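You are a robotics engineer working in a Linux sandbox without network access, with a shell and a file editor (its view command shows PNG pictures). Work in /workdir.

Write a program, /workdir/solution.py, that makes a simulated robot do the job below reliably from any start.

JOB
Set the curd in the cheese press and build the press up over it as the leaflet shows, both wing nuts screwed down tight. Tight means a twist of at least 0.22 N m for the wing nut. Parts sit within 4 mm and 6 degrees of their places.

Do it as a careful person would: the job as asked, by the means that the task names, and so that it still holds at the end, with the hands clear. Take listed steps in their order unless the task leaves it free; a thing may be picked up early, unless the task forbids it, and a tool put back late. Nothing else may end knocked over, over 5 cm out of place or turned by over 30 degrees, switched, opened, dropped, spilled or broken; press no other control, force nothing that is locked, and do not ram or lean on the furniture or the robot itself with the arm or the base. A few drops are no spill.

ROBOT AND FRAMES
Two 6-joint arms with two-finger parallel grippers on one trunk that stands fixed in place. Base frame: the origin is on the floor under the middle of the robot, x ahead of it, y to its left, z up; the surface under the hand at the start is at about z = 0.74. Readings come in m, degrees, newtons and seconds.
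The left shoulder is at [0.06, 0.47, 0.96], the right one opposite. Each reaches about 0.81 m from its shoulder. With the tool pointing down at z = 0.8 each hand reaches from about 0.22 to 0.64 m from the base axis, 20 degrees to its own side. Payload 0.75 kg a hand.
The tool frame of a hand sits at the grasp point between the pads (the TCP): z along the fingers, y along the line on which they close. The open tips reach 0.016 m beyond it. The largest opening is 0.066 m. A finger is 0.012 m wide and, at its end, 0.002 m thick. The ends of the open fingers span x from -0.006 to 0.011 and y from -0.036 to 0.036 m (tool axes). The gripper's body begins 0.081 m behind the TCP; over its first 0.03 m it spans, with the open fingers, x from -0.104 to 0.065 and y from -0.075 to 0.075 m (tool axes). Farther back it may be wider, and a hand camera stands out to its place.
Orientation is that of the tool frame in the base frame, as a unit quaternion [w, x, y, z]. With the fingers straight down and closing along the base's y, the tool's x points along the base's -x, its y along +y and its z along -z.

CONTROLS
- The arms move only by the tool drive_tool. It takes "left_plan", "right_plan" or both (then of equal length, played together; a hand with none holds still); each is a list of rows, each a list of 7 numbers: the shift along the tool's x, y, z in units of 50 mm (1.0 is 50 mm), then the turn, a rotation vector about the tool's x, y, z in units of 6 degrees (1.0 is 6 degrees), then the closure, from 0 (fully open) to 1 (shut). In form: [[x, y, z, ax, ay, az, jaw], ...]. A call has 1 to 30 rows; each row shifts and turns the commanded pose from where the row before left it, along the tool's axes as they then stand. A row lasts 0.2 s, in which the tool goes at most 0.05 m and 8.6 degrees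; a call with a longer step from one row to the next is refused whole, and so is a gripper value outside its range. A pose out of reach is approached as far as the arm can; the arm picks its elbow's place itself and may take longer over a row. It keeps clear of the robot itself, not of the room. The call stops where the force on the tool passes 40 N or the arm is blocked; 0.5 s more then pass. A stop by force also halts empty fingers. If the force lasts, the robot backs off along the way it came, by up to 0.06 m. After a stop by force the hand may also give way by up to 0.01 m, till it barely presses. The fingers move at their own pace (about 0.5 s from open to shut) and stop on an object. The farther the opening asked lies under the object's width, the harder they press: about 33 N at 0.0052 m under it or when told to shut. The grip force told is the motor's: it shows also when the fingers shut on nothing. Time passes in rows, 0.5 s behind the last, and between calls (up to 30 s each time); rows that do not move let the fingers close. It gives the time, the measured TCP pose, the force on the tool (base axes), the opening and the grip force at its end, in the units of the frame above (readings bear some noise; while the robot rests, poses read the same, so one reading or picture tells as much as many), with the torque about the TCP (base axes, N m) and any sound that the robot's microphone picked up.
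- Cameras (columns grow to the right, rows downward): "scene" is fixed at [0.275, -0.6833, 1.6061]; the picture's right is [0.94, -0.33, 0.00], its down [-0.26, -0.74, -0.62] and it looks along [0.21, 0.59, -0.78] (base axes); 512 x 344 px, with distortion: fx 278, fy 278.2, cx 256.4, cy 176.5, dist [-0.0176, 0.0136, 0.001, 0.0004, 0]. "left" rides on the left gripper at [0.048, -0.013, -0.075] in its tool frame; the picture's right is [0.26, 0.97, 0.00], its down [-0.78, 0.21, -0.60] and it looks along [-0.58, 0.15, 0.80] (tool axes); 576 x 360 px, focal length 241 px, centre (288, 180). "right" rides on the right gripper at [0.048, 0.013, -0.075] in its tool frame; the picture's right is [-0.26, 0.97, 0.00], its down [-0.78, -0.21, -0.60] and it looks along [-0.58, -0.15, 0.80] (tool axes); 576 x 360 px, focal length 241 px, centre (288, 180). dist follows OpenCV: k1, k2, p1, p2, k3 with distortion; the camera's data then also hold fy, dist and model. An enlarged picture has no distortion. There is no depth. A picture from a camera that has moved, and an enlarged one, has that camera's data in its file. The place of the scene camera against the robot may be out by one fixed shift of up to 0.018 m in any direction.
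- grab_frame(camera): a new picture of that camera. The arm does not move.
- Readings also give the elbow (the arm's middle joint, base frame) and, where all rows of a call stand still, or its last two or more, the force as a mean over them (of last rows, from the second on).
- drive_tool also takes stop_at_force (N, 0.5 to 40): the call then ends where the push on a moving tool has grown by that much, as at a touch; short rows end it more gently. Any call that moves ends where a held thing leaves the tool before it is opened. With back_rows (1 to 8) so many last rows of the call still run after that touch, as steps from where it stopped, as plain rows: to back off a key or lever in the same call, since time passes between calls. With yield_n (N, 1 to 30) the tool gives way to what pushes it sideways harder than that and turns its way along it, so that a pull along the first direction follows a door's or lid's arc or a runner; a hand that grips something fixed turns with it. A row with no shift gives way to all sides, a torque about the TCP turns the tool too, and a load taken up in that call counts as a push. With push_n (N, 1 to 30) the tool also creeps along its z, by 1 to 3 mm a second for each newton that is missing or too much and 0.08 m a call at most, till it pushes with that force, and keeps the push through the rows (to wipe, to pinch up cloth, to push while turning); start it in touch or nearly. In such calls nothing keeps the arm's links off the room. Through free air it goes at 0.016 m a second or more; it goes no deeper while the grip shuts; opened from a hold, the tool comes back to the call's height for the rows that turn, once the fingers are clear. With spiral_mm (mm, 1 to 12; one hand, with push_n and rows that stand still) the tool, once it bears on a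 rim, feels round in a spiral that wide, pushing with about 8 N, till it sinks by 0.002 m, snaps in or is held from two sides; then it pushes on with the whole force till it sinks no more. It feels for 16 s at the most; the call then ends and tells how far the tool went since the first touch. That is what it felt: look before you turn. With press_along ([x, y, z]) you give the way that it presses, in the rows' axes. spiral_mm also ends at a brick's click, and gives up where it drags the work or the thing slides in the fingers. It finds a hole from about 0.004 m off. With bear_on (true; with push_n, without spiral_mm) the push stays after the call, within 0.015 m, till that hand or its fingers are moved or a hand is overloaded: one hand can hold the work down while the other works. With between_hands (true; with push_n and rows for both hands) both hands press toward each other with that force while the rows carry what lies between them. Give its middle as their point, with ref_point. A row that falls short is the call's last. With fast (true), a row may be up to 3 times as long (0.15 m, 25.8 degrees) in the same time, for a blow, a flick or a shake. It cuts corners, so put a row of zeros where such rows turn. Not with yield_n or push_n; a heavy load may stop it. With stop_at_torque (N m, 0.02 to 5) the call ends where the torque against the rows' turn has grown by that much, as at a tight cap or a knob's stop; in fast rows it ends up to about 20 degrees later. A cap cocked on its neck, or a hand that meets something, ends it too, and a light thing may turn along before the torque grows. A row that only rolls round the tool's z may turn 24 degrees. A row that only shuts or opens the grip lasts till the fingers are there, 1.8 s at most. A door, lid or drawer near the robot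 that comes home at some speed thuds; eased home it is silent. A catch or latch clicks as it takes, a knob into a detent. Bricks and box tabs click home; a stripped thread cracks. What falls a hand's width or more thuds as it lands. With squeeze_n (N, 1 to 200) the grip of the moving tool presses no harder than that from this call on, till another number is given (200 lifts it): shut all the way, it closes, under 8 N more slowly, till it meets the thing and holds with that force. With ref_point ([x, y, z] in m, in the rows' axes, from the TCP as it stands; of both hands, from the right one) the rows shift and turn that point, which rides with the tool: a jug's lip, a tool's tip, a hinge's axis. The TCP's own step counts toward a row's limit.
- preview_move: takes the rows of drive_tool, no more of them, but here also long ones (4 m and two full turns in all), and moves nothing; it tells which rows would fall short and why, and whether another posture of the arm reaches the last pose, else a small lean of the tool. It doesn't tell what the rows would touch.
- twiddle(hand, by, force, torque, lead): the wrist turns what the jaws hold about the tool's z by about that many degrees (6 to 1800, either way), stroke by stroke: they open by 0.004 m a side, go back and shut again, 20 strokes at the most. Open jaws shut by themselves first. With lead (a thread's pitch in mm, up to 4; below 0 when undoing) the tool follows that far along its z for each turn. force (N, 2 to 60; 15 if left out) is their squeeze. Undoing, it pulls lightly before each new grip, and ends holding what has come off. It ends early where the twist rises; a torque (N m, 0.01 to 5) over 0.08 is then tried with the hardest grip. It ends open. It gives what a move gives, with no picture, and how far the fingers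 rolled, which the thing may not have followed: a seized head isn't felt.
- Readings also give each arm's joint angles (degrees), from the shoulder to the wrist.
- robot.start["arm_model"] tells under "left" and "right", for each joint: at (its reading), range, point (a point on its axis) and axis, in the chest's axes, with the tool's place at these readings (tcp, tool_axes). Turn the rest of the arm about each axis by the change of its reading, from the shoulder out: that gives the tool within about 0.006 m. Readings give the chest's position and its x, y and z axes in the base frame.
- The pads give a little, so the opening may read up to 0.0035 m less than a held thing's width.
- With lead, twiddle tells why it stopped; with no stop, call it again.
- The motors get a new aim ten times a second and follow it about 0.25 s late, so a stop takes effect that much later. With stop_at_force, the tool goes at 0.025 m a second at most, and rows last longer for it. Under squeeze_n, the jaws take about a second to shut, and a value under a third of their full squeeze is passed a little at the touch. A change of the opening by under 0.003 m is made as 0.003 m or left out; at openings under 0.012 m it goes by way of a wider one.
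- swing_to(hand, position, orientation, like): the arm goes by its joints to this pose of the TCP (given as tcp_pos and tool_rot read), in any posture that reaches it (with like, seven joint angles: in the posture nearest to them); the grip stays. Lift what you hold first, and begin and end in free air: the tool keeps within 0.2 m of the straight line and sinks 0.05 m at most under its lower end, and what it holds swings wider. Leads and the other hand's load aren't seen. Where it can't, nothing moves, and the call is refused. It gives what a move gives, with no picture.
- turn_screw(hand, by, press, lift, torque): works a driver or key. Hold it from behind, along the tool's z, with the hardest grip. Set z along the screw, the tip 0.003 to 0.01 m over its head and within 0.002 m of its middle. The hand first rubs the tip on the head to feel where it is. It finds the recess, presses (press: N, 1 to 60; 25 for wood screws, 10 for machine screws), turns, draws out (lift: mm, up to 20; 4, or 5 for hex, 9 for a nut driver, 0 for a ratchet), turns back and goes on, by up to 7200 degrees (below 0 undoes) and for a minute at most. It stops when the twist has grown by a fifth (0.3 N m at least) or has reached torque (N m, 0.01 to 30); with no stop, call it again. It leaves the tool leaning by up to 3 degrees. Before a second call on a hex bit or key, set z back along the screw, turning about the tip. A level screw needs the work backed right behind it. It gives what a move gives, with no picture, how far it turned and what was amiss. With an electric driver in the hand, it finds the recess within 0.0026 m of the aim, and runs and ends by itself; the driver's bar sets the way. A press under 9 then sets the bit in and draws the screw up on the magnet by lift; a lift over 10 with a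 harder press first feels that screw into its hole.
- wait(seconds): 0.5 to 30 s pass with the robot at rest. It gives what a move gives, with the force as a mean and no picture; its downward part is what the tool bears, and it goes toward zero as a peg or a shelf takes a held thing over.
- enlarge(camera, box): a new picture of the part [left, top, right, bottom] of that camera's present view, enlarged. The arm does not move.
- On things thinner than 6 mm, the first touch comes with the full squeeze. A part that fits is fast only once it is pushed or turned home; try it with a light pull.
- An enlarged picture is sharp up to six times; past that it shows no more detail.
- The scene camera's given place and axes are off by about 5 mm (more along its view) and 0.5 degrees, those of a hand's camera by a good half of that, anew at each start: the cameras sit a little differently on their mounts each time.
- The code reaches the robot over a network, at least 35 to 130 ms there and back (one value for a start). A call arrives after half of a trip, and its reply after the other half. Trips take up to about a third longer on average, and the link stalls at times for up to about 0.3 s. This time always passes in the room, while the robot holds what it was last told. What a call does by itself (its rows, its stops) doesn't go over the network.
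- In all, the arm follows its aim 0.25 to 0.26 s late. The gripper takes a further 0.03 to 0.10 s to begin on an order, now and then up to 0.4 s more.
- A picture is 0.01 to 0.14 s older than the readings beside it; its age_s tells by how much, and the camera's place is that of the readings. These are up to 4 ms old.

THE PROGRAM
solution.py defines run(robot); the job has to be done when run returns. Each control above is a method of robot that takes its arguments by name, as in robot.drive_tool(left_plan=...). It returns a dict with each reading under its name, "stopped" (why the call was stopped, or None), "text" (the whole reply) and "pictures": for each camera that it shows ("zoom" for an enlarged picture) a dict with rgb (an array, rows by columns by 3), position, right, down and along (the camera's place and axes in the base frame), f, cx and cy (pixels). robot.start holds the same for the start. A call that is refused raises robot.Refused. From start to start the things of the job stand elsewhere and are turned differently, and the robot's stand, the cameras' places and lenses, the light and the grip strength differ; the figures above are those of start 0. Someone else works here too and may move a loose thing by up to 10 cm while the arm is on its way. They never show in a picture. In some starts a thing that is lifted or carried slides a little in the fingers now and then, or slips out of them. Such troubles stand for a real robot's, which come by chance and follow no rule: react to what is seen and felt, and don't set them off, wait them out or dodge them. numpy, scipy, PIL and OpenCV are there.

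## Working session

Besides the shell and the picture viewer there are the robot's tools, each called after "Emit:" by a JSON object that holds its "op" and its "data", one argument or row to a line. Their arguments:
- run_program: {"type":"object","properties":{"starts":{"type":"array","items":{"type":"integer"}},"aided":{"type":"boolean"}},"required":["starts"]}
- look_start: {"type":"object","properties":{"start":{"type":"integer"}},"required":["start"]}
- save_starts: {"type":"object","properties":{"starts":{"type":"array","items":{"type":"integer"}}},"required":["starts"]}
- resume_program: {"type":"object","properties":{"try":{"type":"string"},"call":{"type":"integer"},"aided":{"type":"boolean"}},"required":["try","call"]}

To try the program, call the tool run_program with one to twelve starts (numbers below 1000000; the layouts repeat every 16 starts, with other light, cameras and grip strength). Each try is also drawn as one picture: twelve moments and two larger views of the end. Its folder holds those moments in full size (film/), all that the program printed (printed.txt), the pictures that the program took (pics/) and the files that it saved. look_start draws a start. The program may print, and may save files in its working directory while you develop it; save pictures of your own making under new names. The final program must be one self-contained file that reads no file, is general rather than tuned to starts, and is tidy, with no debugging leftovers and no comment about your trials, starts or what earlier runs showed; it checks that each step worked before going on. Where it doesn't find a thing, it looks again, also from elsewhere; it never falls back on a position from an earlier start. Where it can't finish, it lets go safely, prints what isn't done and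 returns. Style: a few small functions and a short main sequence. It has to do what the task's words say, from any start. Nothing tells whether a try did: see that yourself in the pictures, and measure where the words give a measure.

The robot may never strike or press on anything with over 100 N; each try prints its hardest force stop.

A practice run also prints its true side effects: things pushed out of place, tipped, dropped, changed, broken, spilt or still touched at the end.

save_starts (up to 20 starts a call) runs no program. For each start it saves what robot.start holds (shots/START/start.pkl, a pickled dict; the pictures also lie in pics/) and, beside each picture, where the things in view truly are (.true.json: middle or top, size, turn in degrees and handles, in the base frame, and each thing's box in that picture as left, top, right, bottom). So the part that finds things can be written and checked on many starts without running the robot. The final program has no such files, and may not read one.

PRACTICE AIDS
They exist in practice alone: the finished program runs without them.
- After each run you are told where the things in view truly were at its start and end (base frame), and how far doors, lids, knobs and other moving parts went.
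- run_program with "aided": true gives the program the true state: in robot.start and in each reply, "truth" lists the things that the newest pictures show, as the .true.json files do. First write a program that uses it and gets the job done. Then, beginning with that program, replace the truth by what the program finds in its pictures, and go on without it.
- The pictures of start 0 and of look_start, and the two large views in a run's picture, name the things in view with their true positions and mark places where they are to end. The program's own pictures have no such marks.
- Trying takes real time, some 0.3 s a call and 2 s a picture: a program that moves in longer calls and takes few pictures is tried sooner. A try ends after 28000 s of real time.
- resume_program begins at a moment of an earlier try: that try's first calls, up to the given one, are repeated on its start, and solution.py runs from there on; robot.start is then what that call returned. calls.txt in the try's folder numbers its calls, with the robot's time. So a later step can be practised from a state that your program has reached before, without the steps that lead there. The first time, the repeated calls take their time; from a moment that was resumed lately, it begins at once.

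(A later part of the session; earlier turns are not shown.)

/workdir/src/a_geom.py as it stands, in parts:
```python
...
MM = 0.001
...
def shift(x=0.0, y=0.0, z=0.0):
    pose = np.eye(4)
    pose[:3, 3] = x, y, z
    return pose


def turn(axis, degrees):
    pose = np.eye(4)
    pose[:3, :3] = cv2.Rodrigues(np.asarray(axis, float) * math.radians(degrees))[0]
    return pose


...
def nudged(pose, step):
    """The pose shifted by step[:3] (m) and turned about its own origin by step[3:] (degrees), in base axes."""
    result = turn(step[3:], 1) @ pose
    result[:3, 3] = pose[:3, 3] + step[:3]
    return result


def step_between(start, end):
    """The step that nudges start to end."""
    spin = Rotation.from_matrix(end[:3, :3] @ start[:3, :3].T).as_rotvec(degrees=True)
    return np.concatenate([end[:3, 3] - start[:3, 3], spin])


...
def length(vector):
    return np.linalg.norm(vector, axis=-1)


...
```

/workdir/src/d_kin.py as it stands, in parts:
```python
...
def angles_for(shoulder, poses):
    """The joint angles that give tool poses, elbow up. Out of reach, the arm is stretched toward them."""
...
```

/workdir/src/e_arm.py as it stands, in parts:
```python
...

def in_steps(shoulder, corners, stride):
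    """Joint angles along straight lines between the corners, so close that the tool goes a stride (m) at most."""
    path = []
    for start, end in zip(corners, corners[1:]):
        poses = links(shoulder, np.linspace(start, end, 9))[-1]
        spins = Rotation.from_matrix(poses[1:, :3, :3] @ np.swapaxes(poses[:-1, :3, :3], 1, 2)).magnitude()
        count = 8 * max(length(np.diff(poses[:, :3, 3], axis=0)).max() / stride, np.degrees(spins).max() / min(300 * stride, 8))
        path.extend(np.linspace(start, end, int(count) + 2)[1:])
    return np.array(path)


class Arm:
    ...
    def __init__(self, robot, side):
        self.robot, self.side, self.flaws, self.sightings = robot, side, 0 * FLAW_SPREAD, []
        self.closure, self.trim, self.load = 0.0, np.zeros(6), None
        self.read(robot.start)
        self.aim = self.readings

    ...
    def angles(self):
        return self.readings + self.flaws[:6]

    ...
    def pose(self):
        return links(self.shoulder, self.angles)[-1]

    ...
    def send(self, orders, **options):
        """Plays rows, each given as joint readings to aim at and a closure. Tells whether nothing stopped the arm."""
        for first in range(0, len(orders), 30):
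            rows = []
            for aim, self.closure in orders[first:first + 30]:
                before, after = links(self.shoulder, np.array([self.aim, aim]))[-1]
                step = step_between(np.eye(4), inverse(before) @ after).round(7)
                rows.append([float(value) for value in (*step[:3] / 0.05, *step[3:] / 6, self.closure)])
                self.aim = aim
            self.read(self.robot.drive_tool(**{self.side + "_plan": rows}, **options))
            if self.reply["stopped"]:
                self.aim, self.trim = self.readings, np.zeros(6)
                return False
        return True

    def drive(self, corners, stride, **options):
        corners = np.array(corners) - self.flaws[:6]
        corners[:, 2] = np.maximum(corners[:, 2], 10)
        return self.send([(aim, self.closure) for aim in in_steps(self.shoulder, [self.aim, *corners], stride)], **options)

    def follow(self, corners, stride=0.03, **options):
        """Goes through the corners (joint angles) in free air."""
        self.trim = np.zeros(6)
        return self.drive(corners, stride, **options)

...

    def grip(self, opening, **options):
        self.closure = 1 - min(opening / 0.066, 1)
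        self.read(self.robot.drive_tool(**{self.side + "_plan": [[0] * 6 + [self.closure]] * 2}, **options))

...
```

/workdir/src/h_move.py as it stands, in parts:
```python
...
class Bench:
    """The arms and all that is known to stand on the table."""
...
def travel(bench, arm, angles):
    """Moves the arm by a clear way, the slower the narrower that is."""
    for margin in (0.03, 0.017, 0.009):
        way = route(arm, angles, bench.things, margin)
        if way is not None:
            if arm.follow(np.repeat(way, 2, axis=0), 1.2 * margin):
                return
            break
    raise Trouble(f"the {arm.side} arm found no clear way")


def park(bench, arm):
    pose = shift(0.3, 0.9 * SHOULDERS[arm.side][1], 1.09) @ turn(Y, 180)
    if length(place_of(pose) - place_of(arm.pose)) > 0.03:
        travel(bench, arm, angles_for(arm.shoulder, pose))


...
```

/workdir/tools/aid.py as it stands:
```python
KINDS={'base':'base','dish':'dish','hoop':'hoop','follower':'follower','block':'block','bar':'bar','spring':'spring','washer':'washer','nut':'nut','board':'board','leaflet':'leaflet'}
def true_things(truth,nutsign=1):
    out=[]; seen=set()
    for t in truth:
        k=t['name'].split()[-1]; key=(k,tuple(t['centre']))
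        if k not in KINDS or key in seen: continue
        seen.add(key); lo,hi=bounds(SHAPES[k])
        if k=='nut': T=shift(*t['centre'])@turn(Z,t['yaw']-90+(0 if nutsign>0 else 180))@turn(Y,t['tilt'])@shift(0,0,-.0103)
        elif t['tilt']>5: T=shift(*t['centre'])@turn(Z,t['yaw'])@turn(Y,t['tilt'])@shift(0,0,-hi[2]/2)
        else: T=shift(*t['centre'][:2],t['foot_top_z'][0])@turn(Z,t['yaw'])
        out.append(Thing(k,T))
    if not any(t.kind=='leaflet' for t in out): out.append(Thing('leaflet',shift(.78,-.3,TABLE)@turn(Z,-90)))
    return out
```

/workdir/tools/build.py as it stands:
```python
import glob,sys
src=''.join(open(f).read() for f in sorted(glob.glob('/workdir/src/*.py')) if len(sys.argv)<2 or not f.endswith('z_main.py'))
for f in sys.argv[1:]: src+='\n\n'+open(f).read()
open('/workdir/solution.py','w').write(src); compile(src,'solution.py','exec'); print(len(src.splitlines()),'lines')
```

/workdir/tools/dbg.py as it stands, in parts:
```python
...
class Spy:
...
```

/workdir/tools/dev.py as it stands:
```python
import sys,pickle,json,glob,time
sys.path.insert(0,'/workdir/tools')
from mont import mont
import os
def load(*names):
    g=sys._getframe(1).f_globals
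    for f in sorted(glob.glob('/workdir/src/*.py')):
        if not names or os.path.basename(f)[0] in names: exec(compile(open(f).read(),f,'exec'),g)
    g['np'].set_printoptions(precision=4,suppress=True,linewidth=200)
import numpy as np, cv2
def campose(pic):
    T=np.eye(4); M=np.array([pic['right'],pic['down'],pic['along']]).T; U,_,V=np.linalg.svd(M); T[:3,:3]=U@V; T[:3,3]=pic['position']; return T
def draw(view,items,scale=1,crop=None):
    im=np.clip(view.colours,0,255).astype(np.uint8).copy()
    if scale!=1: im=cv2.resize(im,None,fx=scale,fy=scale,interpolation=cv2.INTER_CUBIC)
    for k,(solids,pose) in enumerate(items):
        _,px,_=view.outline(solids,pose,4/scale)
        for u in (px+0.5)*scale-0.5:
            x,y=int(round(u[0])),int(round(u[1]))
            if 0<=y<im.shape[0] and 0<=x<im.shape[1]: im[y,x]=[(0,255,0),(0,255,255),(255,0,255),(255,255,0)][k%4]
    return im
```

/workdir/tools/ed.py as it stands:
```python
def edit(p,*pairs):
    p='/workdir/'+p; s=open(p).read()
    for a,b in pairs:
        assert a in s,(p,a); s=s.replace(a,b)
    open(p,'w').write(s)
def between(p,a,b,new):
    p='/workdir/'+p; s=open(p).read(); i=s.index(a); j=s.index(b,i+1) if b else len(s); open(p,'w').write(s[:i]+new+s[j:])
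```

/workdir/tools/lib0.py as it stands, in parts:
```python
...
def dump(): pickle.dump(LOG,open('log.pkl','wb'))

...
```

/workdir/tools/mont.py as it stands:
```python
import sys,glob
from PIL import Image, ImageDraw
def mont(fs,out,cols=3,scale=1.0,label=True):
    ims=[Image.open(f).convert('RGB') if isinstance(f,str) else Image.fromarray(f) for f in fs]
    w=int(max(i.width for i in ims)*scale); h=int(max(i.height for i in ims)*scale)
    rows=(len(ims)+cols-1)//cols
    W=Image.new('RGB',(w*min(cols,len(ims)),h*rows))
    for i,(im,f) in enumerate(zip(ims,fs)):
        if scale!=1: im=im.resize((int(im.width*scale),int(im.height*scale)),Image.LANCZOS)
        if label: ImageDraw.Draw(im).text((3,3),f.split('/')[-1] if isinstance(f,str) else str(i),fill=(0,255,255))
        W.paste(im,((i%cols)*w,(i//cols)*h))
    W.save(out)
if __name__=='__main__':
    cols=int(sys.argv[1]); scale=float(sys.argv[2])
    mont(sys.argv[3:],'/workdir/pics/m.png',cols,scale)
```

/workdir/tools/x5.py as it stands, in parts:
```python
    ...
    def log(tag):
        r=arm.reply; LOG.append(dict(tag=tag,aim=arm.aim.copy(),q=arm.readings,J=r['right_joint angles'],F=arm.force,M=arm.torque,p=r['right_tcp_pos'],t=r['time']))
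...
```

View /workdir/runs/015_start3/film.png

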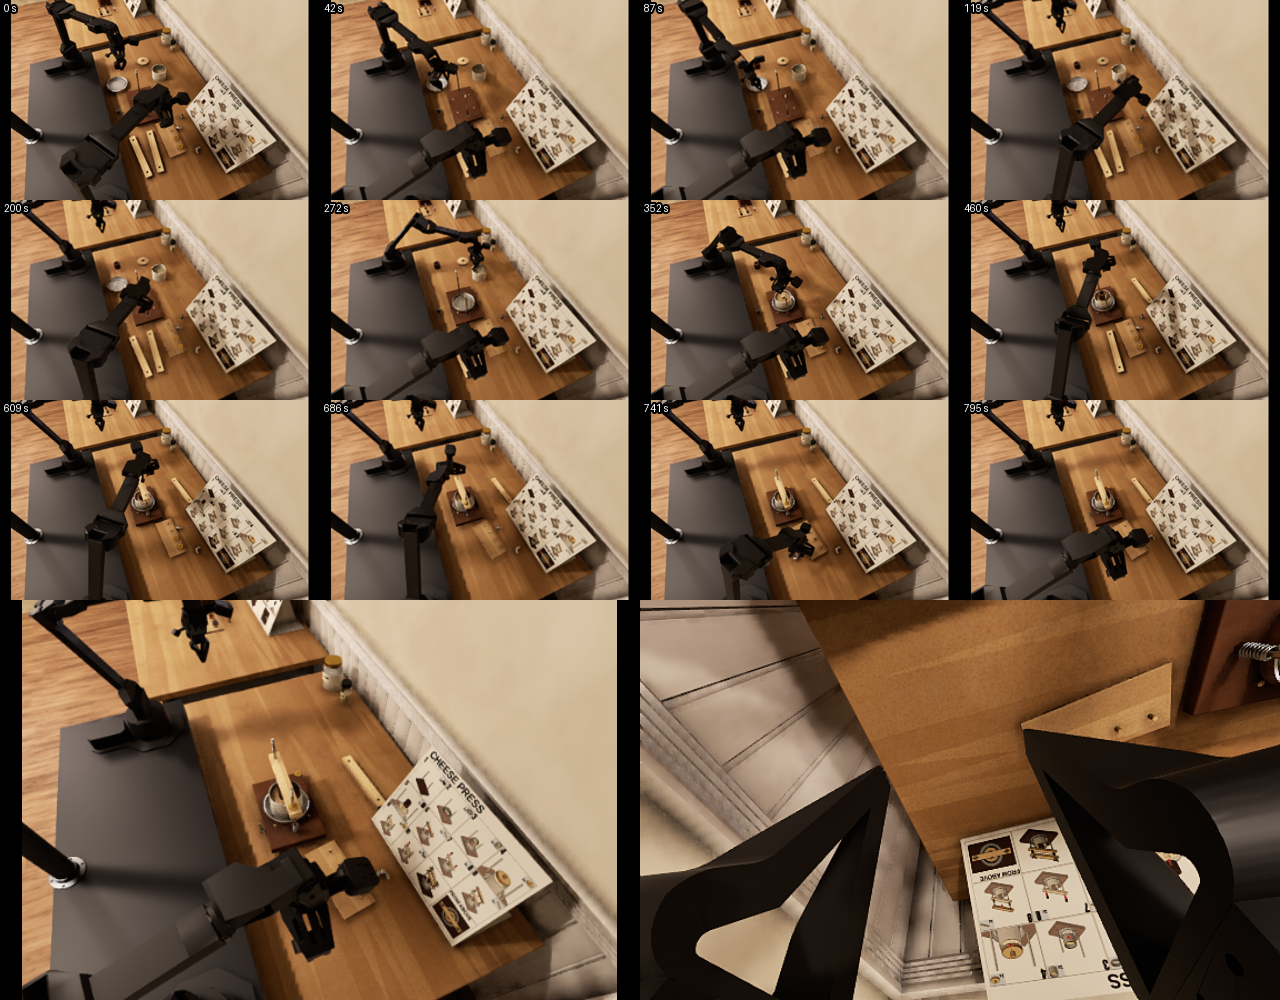

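```bash
cd /workdir/tools; python3 - <<'E'
from dev import *
np.set_printoptions(precision=2,suppress=True,linewidth=200)
im=np.full((1000,1800,3),255,np.uint8)
for si,n in enumerate((3,6)):
    L=pickle.load(open(f'/workdir/runs/016_start{n}/log.pkl','rb'))
    for k in range(3):
        R=[e for e in L if e['tag']=='ramp%d'%k]; c=np.array([e['aim'] for e in R]); q=np.array([e['q'] for e in R]); q0=c[-1]
        print(n,k,'q',q0,'up',(q-c)[[7,8,9]].mean(0),'down',(q-c)[[27,28,29]].mean(0))
        for j in range(6):
            P=lambda a,b:(int(150+300*j+a*60),int(166+333*k-b*60))
            cv2.line(im,P(-2,-2),P(2,2),(200,200,200))
            cv2.polylines(im,[np.array([P(a,b) for a,b in zip(c[:,j]-q0[j],q[:,j]-q0[j])])],False,[(255,0,0),(0,0,255)][si],1)
            for e in L:
                if e['tag'].startswith('rand%d'%k): cv2.circle(im,P(e['aim'][j]-q0[j],e['q'][j]-q0[j]),2,[(255,0,0),(0,0,255)][si],-1 if e['tag'][-1]=='1' else 1)
    for i,e in enumerate(L):
        if e['tag']=='wait': print('wait',e['q']-L[i-1]['q'])
    print(L[5]['q'],L[5]['J'])
mont([im],'/workdir/pics/m.png',1)
E
```

```text
3 0 q [50.47 36.35 47.84 -7.7  89.41 50.12] up [-0.18 -0.01 -0.61 -0.51  0.2  -0.03] down [ 0.42  1.23  0.14 -0.2   0.38  0.18]
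3 1 q [ 14.53   5.3  118.02  -0.    56.68  14.53] up [-0.53 -0.67 -0.23  0.49 -0.31 -0.55] down [ 0.37  0.2   0.55  0.62  0.1  -0.17]
3 2 q [ 44.09  41.21  46.66  35.01  62.26 -54.18] up [-0.33 -0.34 -0.61 -0.77  0.32 -0.07] down [ 0.47  1.39 -0.13 -0.72  0.42  0.79]
wait [ 0.05  0.04 -0.   -0.01 -0.03  0.05]
wait [ 0.    0.01  0.    0.01 -0.02 -0.11]
wait [ 0.09  0.05  0.08  0.03 -0.02 -0.04]
wait [ 0.01 -0.    0.07  0.03  0.04 -0.01]
wait [-0.01  0.1  -0.1   0.17  0.07 -0.21]
wait [ 0.04  0.08 -0.11 -0.05  0.11  0.1 ]
[51.12 37.96 48.07 -6.95 90.71 50.95] [51.1, 26.7, 0.0, 59.4, -6.9, 90.7, 51.0]
6 0 q [50.47 36.35 47.84 -7.7  89.41 50.12] up [-0.12 -0.19 -0.22 -0.68 -0.05 -0.06] down [ 0.5   1.3   0.28 -0.42  0.19  0.13]
6 1 q [ 14.53   5.3  118.02  -0.    56.68  14.53] up [-0.2  -0.6  -0.26 -0.09 -0.49  0.03] down [ 0.21  0.24  0.58  0.32 -0.03 -0.13]
6 2 q [ 44.09  41.21  46.66  35.01  62.26 -54.18] up [-0.27  0.03 -0.73 -1.06  0.35  0.18] down [ 0.34  1.51 -0.23 -0.81  0.64  0.45]
wait [ 0.01  0.05  0.08  0.03  0.03 -0.1 ]
wait [ 0.07  0.01  0.11 -0.08 -0.03  0.08]
wait [-0.05  0.05  0.03  0.2   0.11 -0.15]
wait [ 0.1   0.05  0.01 -0.1   0.08  0.15]
wait [ 0.06 -0.01  0.21  0.01 -0.09 -0.03]
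wait [ 0.01  0.05  0.13  0.15 -0.03 -0.09]
[51.26 37.69 49.11 -7.3  89.82 51.07] [51.3, 26.5, 0.0, 60.2, -7.3, 90.0, 51.0]
```

View /workdir/pics/m.png

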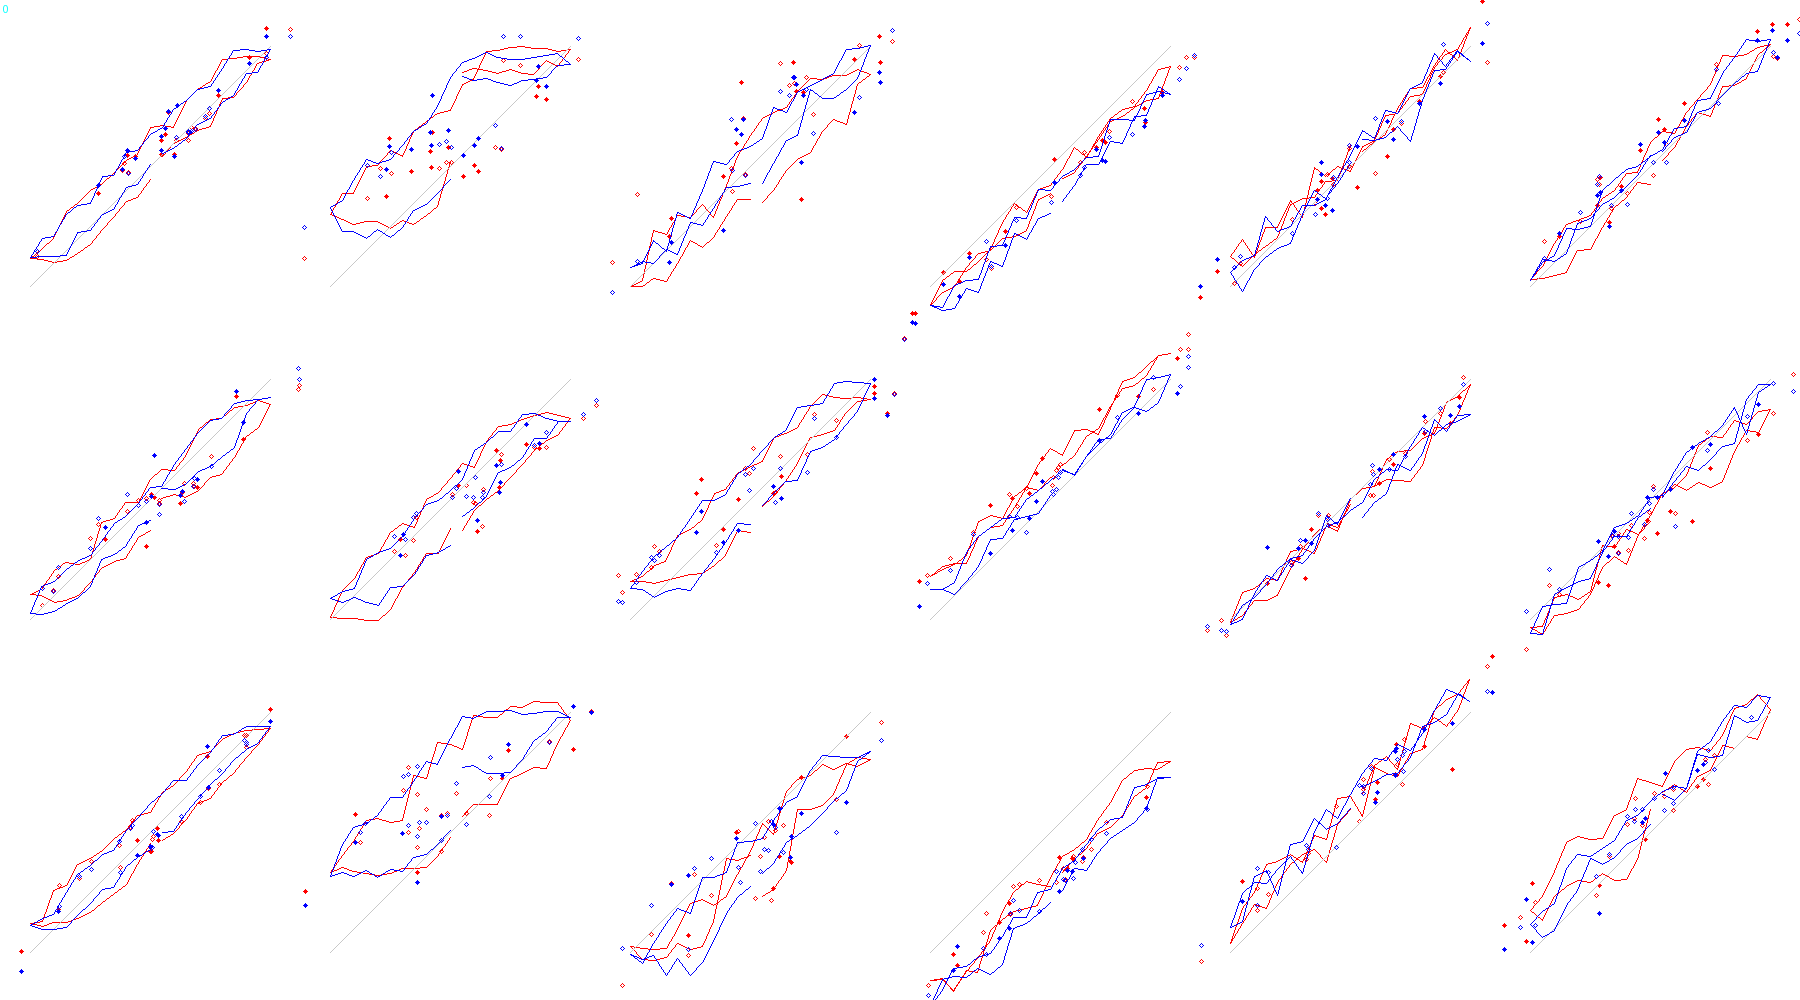

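```bash
cd /workdir/tools; python3 - <<'E'
from dev import *
np.set_printoptions(precision=2,suppress=True,linewidth=200)
L=pickle.load(open(f'/workdir/runs/016_start3/log.pkl','rb'))
for e in L[:44]: print(e['tag'],(e['aim']-L[0]['aim'])[0].round(1),e['q'],np.array(e['J'])[[0,1,3,4,5,6]],e['p'],e['F'],e['M'])
L=pickle.load(open('/workdir/runs/014_start3/log.pkl','rb'))
e=L[5]; print({k:v for k,v in e['pic'].items() if k!='rgb'}); print(e['r']['text'])
E
```

```text
go 0.0 [50.64 38.12 46.34 -8.   90.25 50.12] [50.6 26.9 57.5 -8.  90.4 50. ] [0.4021, -0.0967, 1.0326] [10.2 12.9  4.3] [-0.06  0.03  0.1 ]
ramp0 0.2 [50.63 37.91 47.23 -7.91 89.65 50.21] [50.6 26.8 58.3 -7.9 89.8 50.1] [0.4014, -0.0972, 1.0297] [11.  12.7  3.7] [-0.13  0.04  0.06]
ramp0 0.4 [50.84 37.97 47.42 -7.81 89.83 50.42] [50.9 26.7 58.7 -7.9 89.9 50.4] [0.3991, -0.0966, 1.028] [9.3 9.6 4.4] [-0.02  0.04  0.11]
ramp0 0.6 [50.95 37.94 47.76 -7.55 89.94 50.78] [50.9 26.7 58.9 -7.5 90.  50.7] [0.3968, -0.0965, 1.0263] [7.7 9.  2.8] [-0.05 -0.01  0.07]
ramp0 0.8 [51.07 37.88 47.95 -7.26 90.36 51.01] [51.1 26.7 59.1 -7.2 90.5 50.9] [0.3939, -0.0968, 1.0255] [4.3 4.2 2.2] [ 0.05 -0.08  0.05]
ramp0 1.0 [51.12 37.96 48.07 -6.95 90.71 50.95] [51.1 26.7 59.4 -6.9 90.7 51. ] [0.3918, -0.097, 1.024] [2.5 1.6 1.4] [ 0.   -0.11 -0.03]
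ramp0 1.2 [51.6  37.89 48.41 -6.87 90.73 51.45] [51.6 26.7 59.6 -6.9 90.7 51.4] [0.3877, -0.095, 1.0227] [2.8 3.3 3.3] [ 0.05 -0.05 -0.05]
ramp0 1.4 [51.62 37.87 48.62 -6.73 91.09 51.46] [51.6 26.7 59.8 -6.7 91.2 51.5] [0.386, -0.0961, 1.0216] [-1.5 -3.9  0.1] [ 0.02 -0.08  0.08]
ramp0 1.6 [51.85 38.12 48.53 -6.61 91.36 51.58] [51.8 26.8 59.9 -6.6 91.3 51.5] [0.3839, -0.0948, 1.0199] [-1.2 -1.6  1.7] [ 0.03 -0.08 -0.03]
ramp0 1.8 [52.18 38.01 49.19 -6.58 91.16 51.96] [52.1 26.8 60.4 -6.5 91.2 52. ] [0.3807, -0.0941, 1.0173] [2.2 2.6 4.6] [-0.15  0.    0.07]
ramp0 2.0 [52.24 38.29 49.37 -6.05 91.71 52.14] [52.3 27.1 60.6 -6.1 91.7 52.2] [0.3775, -0.0944, 1.0137] [-1.8 -3.6  0.4] [ 0.04 -0.08  0.05]
ramp0 1.8 [52.29 38.26 49.44 -6.08 91.35 52.1 ] [52.3 27.1 60.6 -6.  91.4 52. ] [0.3779, -0.0934, 1.0136] [-0.3 -0.9  1.1] [-0.1   0.04 -0.12]
ramp0 1.6 [52.3  38.31 49.35 -6.43 91.27 51.98] [52.3 27.1 60.6 -6.4 91.3 51.9] [0.3792, -0.0936, 1.0138] [-0.8 -1.1 -0.3] [0.05 0.09 0.  ]
ramp0 1.4 [52.26 38.3  49.35 -6.7  91.06 51.95] [52.3 27.1 60.6 -6.6 91.  51.9] [0.3806, -0.0938, 1.014] [ 0.  -0.4 -1.2] [-0.02  0.1  -0.04]
ramp0 1.2 [52.24 38.33 49.29 -6.76 90.6  51.95] [52.2 27.1 60.6 -6.7 90.6 51.8] [0.382, -0.0926, 1.0141] [3.6 6.4 0.5] [-0.04  0.09 -0.08]
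ramp0 1.0 [51.89 38.32 49.3  -6.91 90.57 51.48] [51.9 27.1 60.5 -6.8 90.6 51.4] [0.3848, -0.0949, 1.0142] [-0.5  1.6 -2.7] [-0.02  0.07 -0.1 ]
ramp0 0.8 [51.75 38.27 49.08 -7.21 90.28 51.22] [51.7 27.1 60.2 -7.2 90.4 51.2] [0.3875, -0.095, 1.016] [-1.9 -2.2 -5.4] [ 0.07  0.05 -0.1 ]
ramp0 0.6 [51.56 38.26 48.81 -7.55 90.25 51.01] [51.5 27.1 59.9 -7.5 90.4 50.9] [0.3903, -0.0961, 1.0177] [-1.2 -0.8 -5.6] [ 0.    0.09 -0.09]
ramp0 0.4 [51.11 37.8  48.73 -7.39 89.83 50.66] [51.1 26.6 59.9 -7.4 89.9 50.6] [0.3936, -0.0974, 1.0222] [ 2.2  3.7 -1.7] [-0.09 -0.01 -0.14]
ramp0 0.2 [51.15 37.7  48.63 -7.75 89.73 50.69] [51.1 26.5 59.8 -7.7 89.8 50.5] [0.3946, -0.0975, 1.0237] [-1.1  0.6 -5.1] [ 0.09  0.02 -0.01]
ramp0 0.0 [51.11 37.27 48.34 -8.01 89.32 50.51] [51.1 26.1 59.5 -8.  89.4 50.5] [0.3967, -0.0969, 1.0293] [ 3.1  5.4 -1.1] [-0.01  0.08 -0.12]
ramp0 -0.2 [50.65 37.23 47.99 -8.08 89.41 50.01] [50.7 26.1 59.1 -8.1 89.6 50. ] [0.4003, -0.0992, 1.0316] [ 2.3  3.9 -2.5] [-0.01  0.09  0.  ]
ramp0 -0.4 [50.56 37.1  47.52 -8.47 89.23 49.99] [50.5 25.8 58.8 -8.4 89.2 49.9] [0.4031, -0.0992, 1.0357] [6.  7.9 0.7] [-0.08  0.04 -0.12]
ramp0 -0.6 [50.34 36.93 46.99 -8.33 89.39 49.71] [50.4 25.7 58.3 -8.4 89.4 49.7] [0.4046, -0.0996, 1.04] [-3.1 -2.8 -6.1] [ 0.12  0.05 -0.01]
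ramp0 -0.8 [50.18 36.5  47.2  -8.64 88.55 49.58] [50.2 25.4 58.3 -8.6 88.7 49.5] [0.4076, -0.1, 1.0431] [7.7 9.9 3.3] [-0.01  0.14 -0.09]
ramp0 -1.0 [50.06 36.61 46.98 -9.09 88.83 49.29] [50.  25.4 58.2 -9.  88.8 49.3] [0.4094, -0.1019, 1.0435] [-0.6  0.3 -3.6] [-0.03  0.09  0.02]
ramp0 -1.2 [49.85 36.35 47.02 -9.29 88.39 49.21] [49.8 25.2 58.1 -9.2 88.5 49.1] [0.4119, -0.1028, 1.0459] [ 2.8  5.  -0.7] [-0.04  0.09 -0.07]
ramp0 -1.4 [49.71 36.34 46.7  -9.46 88.39 49.15] [49.7 25.1 58.  -9.4 88.4 49.1] [0.4138, -0.1034, 1.0479] [-0.3  0.7 -5.4] [-0.01  0.12  0.02]
ramp0 -1.6 [49.26 35.9  46.77 -9.46 87.88 48.83] [49.3 24.7 57.9 -9.4 88.  48.8] [0.4172, -0.1055, 1.0517] [ 0.5  1.  -4.2] [-0.03  0.09 -0.12]
ramp0 -1.8 [49.1  35.9  45.94 -9.61 88.19 48.45] [49.1 24.6 57.2 -9.6 88.2 48.4] [0.4194, -0.106, 1.0564] [-1.3 -0.7 -5.3] [ 0.12 -0.04 -0.04]
ramp0 -2.0 [ 48.92  35.54  45.83 -10.03  87.91  48.23] [ 48.9  24.3  57.2 -10.   87.8  48.1] [0.422, -0.1076, 1.0606] [-0.1  1.6 -2.9] [0.07 0.02 0.03]
ramp0 -1.8 [48.91 35.46 45.84 -9.8  87.73 48.24] [48.9 24.2 57.2 -9.8 87.6 48.2] [0.4218, -0.1068, 1.0613] [6.7 7.1 1.4] [ 0.06 -0.03  0.09]
ramp0 -1.6 [48.86 35.37 45.96 -9.71 87.93 48.3 ] [48.9 24.2 57.2 -9.8 88.  48.3] [0.4211, -0.1078, 1.0612] [5.7 5.  1.7] [-0.07 -0.08  0.  ]
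ramp0 -1.4 [48.9  35.43 45.91 -9.38 88.08 48.34] [48.9 24.2 57.2 -9.3 88.  48.3] [0.4199, -0.107, 1.0607] [4.2 4.  1.6] [ 0.04 -0.11  0.09]
ramp0 -1.2 [49.02 35.42 46.21 -9.15 88.22 48.72] [49.  24.1 57.6 -9.1 88.1 48.6] [0.4177, -0.1067, 1.0588] [4.6 4.5 3. ] [ 0.05 -0.03  0.12]
ramp0 -1.0 [49.17 35.31 46.59 -9.11 88.78 48.73] [49.2 24.1 57.7 -9.1 88.8 48.8] [0.4146, -0.108, 1.0572] [-5.  -6.1 -2.1] [ 0.02 -0.05  0.12]
ramp0 -0.8 [49.41 35.44 46.49 -8.91 88.86 49.1 ] [49.4 24.2 57.8 -8.8 88.9 49.1] [0.4127, -0.1059, 1.0565] [-2.2 -4.2 -1.3] [ 0.02 -0.1   0.1 ]
ramp0 -0.6 [49.61 35.38 46.65 -8.87 88.88 49.43] [49.6 24.2 57.9 -8.8 88.9 49.4] [0.4109, -0.105, 1.0561] [2.2 0.2 3.5] [ 0.03 -0.11  0.08]
ramp0 -0.4 [49.88 35.52 46.99 -8.76 89.15 49.6 ] [49.9 24.4 58.1 -8.7 89.2 49.5] [0.4079, -0.1044, 1.0527] [0.9 0.2 3.3] [ 0.02 -0.08  0.05]
ramp0 -0.2 [49.95 35.68 47.28 -8.25 89.18 49.85] [49.9 24.4 58.5 -8.2 89.3 49.8] [0.4057, -0.1033, 1.0494] [1.7 1.  4.1] [-0.1   0.01  0.05]
ramp0 0.0 [50.24 36.42 47.28 -8.16 89.76 49.81] [50.2 25.1 58.7 -8.2 89.6 49.8] [0.403, -0.102, 1.0426] [-4.6 -5.6 -1.2] [-0.04 -0.06  0.  ]
wait 0.0 [50.29 36.45 47.28 -8.16 89.73 49.86] [50.3 25.2 58.6 -8.2 89.6 49.8] [0.4028, -0.1016, 1.0423] [-2.7 -4.9 -0.8] [ 0.01 -0.04  0.03]
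wait 0.0 [50.3  36.46 47.29 -8.16 89.71 49.76] [50.3 25.2 58.6 -8.2 89.6 49.8] [0.4028, -0.1015, 1.0422] [-3.3 -4.8 -1. ] [-0.01 -0.06  0.  ]
rand0_4 0.7 [ 51.11  36.3   46.23 -10.57  90.98  51.95] [ 51.1  25.1  57.4 -10.5  91.   51.9] [0.4028, -0.1033, 1.0504] [-0.1 -0.5 -5.1] [0.12 0.   0.11]
{'position': array([0.33, 0.03, 1.08]), 'right': array([-0.9 , -0.4 , -0.19]), 'down': array([-0.43,  0.89,  0.15]), 'along': array([ 0.11,  0.22, -0.97]), 'f': 254.0, 'cx': 288.5, 'cy': 180.0, 'age_s': 0.096}
1.05 times; it has an f, cx and cy of its own
```

```bash
cd /workdir/tools; python3 - <<'E'
from ed import *
edit('src/e_arm.py',('self.closure, self.trim, self.load = 0.0, np.zeros(6), None','self.closure, self.load, self.sag, self.ways = 0.0, None, np.zeros(6), np.zeros(6)'),
('''                self.aim, self.trim = self.readings, np.zeros(6)''','''                self.aim = self.readings'''),
('''

def in_steps''','''

def play(angles):
    """How far each joint trails its aim, through friction."""
    return np.array([0.33, 0.4 + 0.45 * abs(math.sin(math.radians(angles[1]))), 0.33, 0.1, 0.12, 0.15])


def in_steps'''),('min(300 * stride, 8)','min(300 * stride + 2, 7)'))
between('src/e_arm.py','    def drive(','    def grip(','''    def drive(self, corners, stride, free=True, **options):
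        """Goes through the corners (joint angles), each joint's aim leading it by its play.
        In free air, what it misses them by is taken for the arm's sag."""
        corners = np.array(corners) - self.flaws[:6]
        corners[:, 2] = np.maximum(corners[:, 2], 11)
        aims, reached = [self.aim], self.readings
        for wanted in in_steps(self.shoulder, [self.readings, *corners], stride):
            moves = abs(wanted - reached) > 0.04
            self.ways, reached = np.where(moves, np.sign(wanted - reached), self.ways), np.where(moves, wanted, reached)
            aims.append(reached + self.ways * play(reached) - self.sag)
        aims = [aim for pair in zip(aims, aims[1:]) for aim in in_steps(self.shoulder, pair, 0.048)]
        done = self.send([(aim, self.closure) for aim in aims], **options)
        if done and free:
            self.sag = np.clip(self.sag + 0.7 * (self.readings - reached), -3, 3)
        return done

    def glide(self, poses, stride=0.01, **options):
        """Goes in straight lines from where the tool is through the poses."""
        path = []
        for start, end in zip([self.pose, *poses], poses):
            step = step_between(start, end)
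            count = int(max(length(step[:3]) / stride, length(step[3:]) / 4)) + 1
            path += [nudged(start, step * part / count) for part in range(1, count + 1)]
        return self.drive(angles_for(self.shoulder, np.array(path)), 0.02, **options)

    def settle(self, pose, within=0.5 * MM):
        """Brings the tool to the pose in free air, most exactly in the level."""
        for _ in range(10):
            self.glide([pose], 0.006)
            if length(step_between(self.pose, pose) * [1, 1, 0.4, 0.4 * MM, 0.4 * MM, 0.3 * MM]) < within:
                break

''')
edit('src/e_arm.py',('min(300 * stride + 2, 7)','min(300 * stride + 2, 7 + 30 * stride)'))
edit('src/h_move.py',('arm.follow(np.repeat','arm.drive(np.repeat'))
E
cd ..; cat > tools/x5.py <<'E'
def run(robot):
    robot=Spy(robot); bench=Bench(robot); t0=time.time(); LOG=[]
    for arm in bench.arms:
        arm.drive([angles_for(arm.shoulder,shift(0,0,max(0,1.06-arm.pose[2,3]))@arm.pose)],.03); park(bench,arm)
    arm=bench.arms[1]; rng=np.random.default_rng(0)
    def log(tag,T):
        e=step_between(T,arm.pose)*U; LOG.append(dict(tag=tag,e=e,aim=arm.aim.copy(),q=arm.readings,want=angles_for(arm.shoulder,T),sag=arm.sag,ways=arm.ways)); return e
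    for k,T0 in enumerate([shift(.4,-.1,1.04)@turn(Y,170),shift(.33,-.4,.9)@turn(Y,180),shift(.42,.02,1.06)@turn(Z,90)@turn(Y,135),shift(.42,.1,1.05)@turn(Z,50)@turn(Y,110)]):
        arm.drive(angles_for(arm.shoulder,np.array([shift(0,0,1.1-T0[2,3])@T0,T0])),.03)
        for rep in range(3):
            T=shift(*rng.uniform(-.01,.01,3))@T0
            for i in range(6): arm.glide([T],.006); log('settle%d'%i,T)
            for i,dz in enumerate((3,6,9,12,15,35)): D=shift(0,0,-dz*MM)@T; arm.glide([D],.004); log('down%d'%dz,D)
        arm.drive([angles_for(arm.shoulder,shift(0,0,1.1-T0[2,3])@T0)],.03)
    pickle.dump(LOG,open('log.pkl','wb')); print(time.time()-t0)
E
python3 tools/build.py tools/aid.py tools/dbg.py tools/x5.py
```

```text
942 lines
```

Emit:
{"op": "run_program", "data": {
  "starts": [3,6],
  "aided": true
}}

```text
start 3: the program ran to its end; ended at 168 s after 156 calls; force stops 0; side effects: none; picture: runs/017_start3/film.png
truly, at the start (base frame, m): press base middle [0.393, 0.031, 0.857], turned -93.0 degrees; whey dish middle [0.28, 0.263, 0.752], turned -91.0 degrees; curd hoop middle [0.58, 0.236, 0.777], turned 161.0 degrees; round follower middle [0.522, 0.427, 0.756], turned 103.0 degrees; pusher block middle [0.325, 0.443, 0.762], turned 125.0 degrees; cross bar middle [0.269, -0.268, 0.749], turned -86.0 degrees; coil spring middle [0.579, -0.141, 0.76], turned -81.0 degrees; coil spring middle [0.232, 0.04, 0.76], turned 133.0 degrees; cross bar middle [0.351, -0.269, 0.749], turned -96.0 degrees; brass washer middle [0.487, -0.249, 0.757], turned -90.0 degrees; brass washer middle [0.487, -0.304, 0.757], turned -90.0 degrees; wing nut middle [0.529, -0.194, 0.748], turned 144.0 degrees; wing nut middle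 [0.568, -0.353, 0.748], turned 42.0 degrees; press parts board middle [0.463, -0.228, 0.751], turned -90.0 degrees; leaflet middle [0.73, -0.301, 0.873], turned -88.0 degrees
truly, at the end (base frame, m): press base middle [0.393, 0.031, 0.857], turned -93.0 degrees; whey dish middle [0.28, 0.263, 0.752], turned -91.0 degrees; curd hoop middle [0.58, 0.236, 0.777], turned 161.0 degrees; round follower middle [0.522, 0.427, 0.756], turned 103.0 degrees; pusher block middle [0.325, 0.443, 0.762], turned 125.0 degrees; cross bar middle [0.269, -0.268, 0.749], turned -86.0 degrees; coil spring middle [0.579, -0.141, 0.76], turned -81.0 degrees; coil spring middle [0.232, 0.04, 0.76], turned 133.0 degrees; cross bar middle [0.351, -0.269, 0.749], turned -96.0 degrees; brass washer middle [0.487, -0.249, 0.757], turned -90.0 degrees; brass washer middle [0.487, -0.304, 0.757], turned -90.0 degrees; wing nut middle [0.529, -0.194, 0.748], turned 144.0 degrees; wing nut middle [0.568, -0.353, 0.748], turned 42.0 degrees
99.29107356071472

start 6: the program ran to its end; ended at 175 s after 156 calls; force stops 0; side effects: none; picture: runs/017_start6/film.png
truly, at the start (base frame, m): press base middle [0.422, -0.016, 0.857], turned -88.0 degrees; whey dish middle [0.301, 0.243, 0.752], turned -82.0 degrees; curd hoop middle [0.521, 0.227, 0.777], turned -126.0 degrees; round follower middle [0.55, 0.373, 0.756], turned 162.0 degrees; pusher block middle [0.283, 0.508, 0.762], turned 166.0 degrees; cross bar middle [0.255, -0.059, 0.749], turned 113.0 degrees; coil spring middle [0.419, -0.379, 0.768], turned -97.0 degrees; cross bar middle [0.329, -0.317, 0.749], turned -79.0 degrees; brass washer middle [0.49, -0.305, 0.757], turned -90.0 degrees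; brass washer middle [0.49, -0.36, 0.757], turned -90.0 degrees; wing nut middle [0.532, -0.43, 0.748], turned -46.0 degrees; wing nut middle [0.549, -0.254, 0.748], turned 102.0 degrees; press parts board middle [0.465, -0.285, 0.751], turned -90.0 degrees; leaflet middle [0.741, -0.27, 0.873], turned -87.0 degrees
truly, at the end (base frame, m): press base middle [0.422, -0.016, 0.857], turned -88.0 degrees; whey dish middle [0.301, 0.243, 0.752], turned -82.0 degrees; curd hoop middle [0.521, 0.227, 0.777], turned -126.0 degrees; round follower middle [0.55, 0.373, 0.756], turned 162.0 degrees; pusher block middle [0.283, 0.508, 0.762], turned 166.0 degrees; cross bar middle [0.255, -0.059, 0.749], turned 113.0 degrees; coil spring middle [0.419, -0.379, 0.768], turned -97.0 degrees; cross bar middle [0.329, -0.317, 0.749], turned -79.0 degrees; brass washer middle [0.49, -0.305, 0.757], turned -90.0 degrees; brass washer middle [0.49, -0.36, 0.757], turned -90.0 degrees; wing nut middle [0.532, -0.43, 0.748], turned -46.0 degrees; wing nut middle [0.549, -0.254, 0.748], turned 102.0 degrees
101.93880105018616
```

```bash
cd /workdir/tools; cat > t11.py <<'E'
from dev import *
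np.set_printoptions(precision=2,suppress=True,linewidth=200)
L=[e for f in sys.argv[1:] for e in pickle.load(open(f+'/log.pkl','rb'))]
for tag in dict.fromkeys(e['tag'] for e in L):
    E=np.array([e['e'] for e in L if e['tag']==tag]); Q=np.array([e['q']-e['want'] for e in L if e['tag']==tag]); h=np.hypot(E[:,0],E[:,1]); print(tag,'rms',np.sqrt((E**2).mean(0)),'level med %.2f max %.2f'%(np.median(h),h.max()),'joint rms',np.sqrt((Q**2).mean(0)))
for e in L[12:36]: print(e['tag'],e['e'],e['q']-e['want'],e['ways'],e['sag'])
E
python3 t11.py ../runs/017*
```

```text
settle0 rms [1.7  0.88 3.11 0.34 0.2  0.24] level med 1.84 max 3.65 joint rms [0.15 0.2  0.56 0.78 0.26 0.77]
settle1 rms [0.84 0.79 1.13 0.19 0.24 0.17] level med 1.01 max 2.22 joint rms [0.11 0.16 0.23 0.58 0.21 0.56]
settle2 rms [0.7  0.63 0.87 0.24 0.25 0.21] level med 0.82 max 1.88 joint rms [0.1  0.17 0.27 0.51 0.26 0.65]
settle3 rms [0.71 0.68 0.59 0.2  0.18 0.16] level med 0.82 max 1.80 joint rms [0.14 0.12 0.2  0.41 0.18 0.4 ]
settle4 rms [0.86 0.54 0.73 0.19 0.22 0.18] level med 0.85 max 2.22 joint rms [0.12 0.17 0.22 0.57 0.27 0.56]
settle5 rms [0.83 0.53 1.03 0.25 0.24 0.18] level med 0.48 max 1.96 joint rms [0.1  0.15 0.2  0.74 0.23 0.82]
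down3 rms [1.14 0.68 1.85 0.22 0.32 0.24] level med 1.08 max 3.01 joint rms [0.12 0.15 0.35 0.69 0.3  0.68]
down6 rms [0.64 0.61 1.5  0.27 0.24 0.2 ] level med 0.73 max 1.91 joint rms [0.11 0.14 0.23 0.67 0.3  0.77]
down9 rms [0.83 0.79 1.09 0.18 0.23 0.19] level med 0.89 max 2.40 joint rms [0.09 0.12 0.24 0.79 0.25 0.81]
down12 rms [0.58 0.49 1.19 0.17 0.21 0.15] level med 0.69 max 1.52 joint rms [0.08 0.16 0.3  0.41 0.28 0.47]
down15 rms [0.72 0.61 1.16 0.13 0.17 0.2 ] level med 0.83 max 1.71 joint rms [0.11 0.11 0.29 0.56 0.24 0.6 ]
down35 rms [1.   0.74 1.83 0.16 0.18 0.25] level med 1.02 max 2.48 joint rms [0.15 0.21 0.4  0.75 0.34 0.79]
settle0 [-1.43 -0.77 -2.66 -0.58 -0.1   0.06] [ 0.25 -0.13  0.73 -0.45 -0.18  0.16] [ 1.  1. -1. -1.  1.  1.] [ 0.18  0.19  0.55 -0.52 -0.22  0.02]
settle1 [-0.73  0.83 -1.66 -0.1   0.24 -0.12] [ 0.08  0.22 -0.07  0.1   0.11  0.21] [-1.  1. -1.  1.  1. -1.] [ 0.23  0.35  0.5  -0.44 -0.14  0.17]
settle2 [ 0.47  0.03  1.14  0.35 -0.1  -0.08] [-0.1  -0.17  0.06  0.14 -0.23  0.04] [-1. -1.  1. -1. -1. -1.] [ 0.17  0.23  0.54 -0.34 -0.3   0.19]
settle3 [ 0.07 -1.07  0.24  0.01  0.13 -0.11] [-0.12 -0.12  0.12  0.11  0.06 -0.01] [ 1.  1. -1. -1.  1. -1.] [ 0.08  0.15  0.63 -0.27 -0.26  0.16]
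settle4 [ 0.87  0.03 -0.16 -0.34  0.02 -0.03] [ 0.    0.39 -0.6  -0.2   0.49 -0.06] [ 1.  1. -1. -1. -1. -1.] [ 0.08  0.42  0.21 -0.41  0.08  0.12]
settle5 [-0.23  0.23  0.64  0.1  -0.21  0.12] [ 0.08 -0.17  0.18 -0.1  -0.23 -0.03] [ 1. -1.  1.  1. -1.  1.] [ 0.13  0.3   0.34 -0.48 -0.08  0.1 ]
down3 [-0.93  1.23  0.74  0.32  0.02  0.26] [ 0.08 -0.12  0.05  0.23 -0.19 -0.13] [-1.  1.  1.  1. -1.  1.] [ 0.19  0.22  0.37 -0.32 -0.21  0.01]
down6 [-0.33  0.93  1.84  0.24 -0.1  -0.09] [ 0.08 -0.02 -0.31  0.05  0.11  0.16] [-1.  1.  1. -1. -1.  1.] [ 0.24  0.23  0.15 -0.28 -0.14  0.13]
down9 [ 1.97 -1.37 -0.76 -0.33 -0.21 -0.14] [-0.13  0.14 -0.06 -0.37  0.04 -0.02] [-1. -1.  1. -1. -1. -1.] [ 0.15  0.33  0.11 -0.54 -0.11  0.11]
down12 [ 0.47 -0.57  1.14  0.02  0.24 -0.23] [-0.16  0.13 -0.46  0.2   0.47  0.02] [ 1. -1.  1.  1. -1.  1.] [ 0.04  0.42 -0.21 -0.4   0.22  0.13]
down15 [-0.83  1.33 -1.76 -0.14  0.02  0.33] [ 0.19  0.17  0.07 -0.06 -0.13 -0.13] [ 1. -1.  1. -1. -1.  1.] [ 0.18  0.54 -0.16 -0.45  0.13  0.04]
down35 [ 0.57 -0.87 -0.46 -0.12  0.13  0.1 ] [-0.13  0.05 -0.01  0.05  0.1  -0.25] [-1. -1.  1. -1. -1.  1.] [ 0.06  0.57 -0.17 -0.39  0.21 -0.14]
settle0 [-1.23 -0.99 -1.17  0.04  0.13 -0.46] [ 0.01 -0.33  0.75  0.07 -0.3   0.52] [-1.  1. -1.  1.  1. -1.] [ 0.06  0.34  0.35 -0.32 -0.    0.22]
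settle1 [-1.13 -0.29 -0.37 -0.02  0.13  0.23] [ 0.04 -0.19  0.37  0.11 -0.1  -0.17] [-1.  1. -1. -1.  1. -1.] [ 0.08  0.21  0.61 -0.24 -0.08  0.11]
settle2 [ 0.77 -0.29  0.23 -0.12 -0.33  0.1 ] [ 0.04 -0.04  0.07 -0.32 -0.15 -0.09] [-1.  1. -1. -1.  1.  1.] [ 0.08  0.18  0.66 -0.47 -0.18  0.05]
settle3 [-0.03  0.71 -0.07  0.1   0.13  0.12] [-0.02  0.12 -0.2   0.18  0.06 -0.13] [-1.  1. -1.  1.  1.  1.] [ 0.04  0.26  0.52 -0.34 -0.13 -0.05]
settle4 [-0.03  0.31  0.13 -0.12  0.02  0.1 ] [ 0.05  0.14 -0.26 -0.06  0.21 -0.09] [-1. -1.  1. -1. -1.  1.] [ 0.09  0.36  0.33 -0.38  0.01 -0.11]
settle5 [ 0.57  0.51  1.33  0.34 -0.21  0.03] [-0.04 -0.13 -0.02  0.06 -0.26 -0.03] [-1. -1.  1.  1. -1.  1.] [ 0.06  0.27  0.32 -0.34 -0.16 -0.13]
down3 [ 0.87  0.21  1.93  0.26 -0.21 -0.32] [-0.05 -0.02 -0.31 -0.03  0.03  0.27] [-1. -1.  1. -1. -1.  1.] [ 0.06  0.29  0.1  -0.36 -0.14  0.06]
down6 [ 0.77 -1.39  1.13 -0.21 -0.1  -0.25] [-0.08 -0.01 -0.19 -0.23  0.32  0.11] [ 1. -1.  1. -1. -1. -1.] [ 0.    0.28 -0.03 -0.5   0.08  0.14]
down9 [-0.03  1.11  2.33  0.23 -0.21  0.02] [ 0.09 -0.01 -0.4  -0.03  0.11  0.06] [ 1. -1.  1.  1. -1. -1.] [ 0.07  0.27 -0.32 -0.52  0.16  0.16]
down12 [-0.63  0.31 -2.87 -0.14  0.13  0.33] [ 0.06  0.04  0.47  0.04 -0.35 -0.22] [-1. -1.  1.  1. -1. -1.] [ 0.11  0.3   0.02 -0.47 -0.09  0.02]
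down15 [ 0.47 -0.09  0.53  0.01  0.13 -0.11] [-0.09  0.14 -0.35  0.1   0.28 -0.  ] [-1. -1.  1. -1. -1.  1.] [ 0.05  0.4  -0.23 -0.4   0.11  0.02]
down35 [-1.23  1.51 -2.47  0.13 -0.1  -0.22] [ 0.23 -0.01  0.51 -0.05 -0.59  0.54] [ 1. -1.  1. -1. -1.  1.] [ 0.21  0.39  0.13 -0.44 -0.3   0.39]
```

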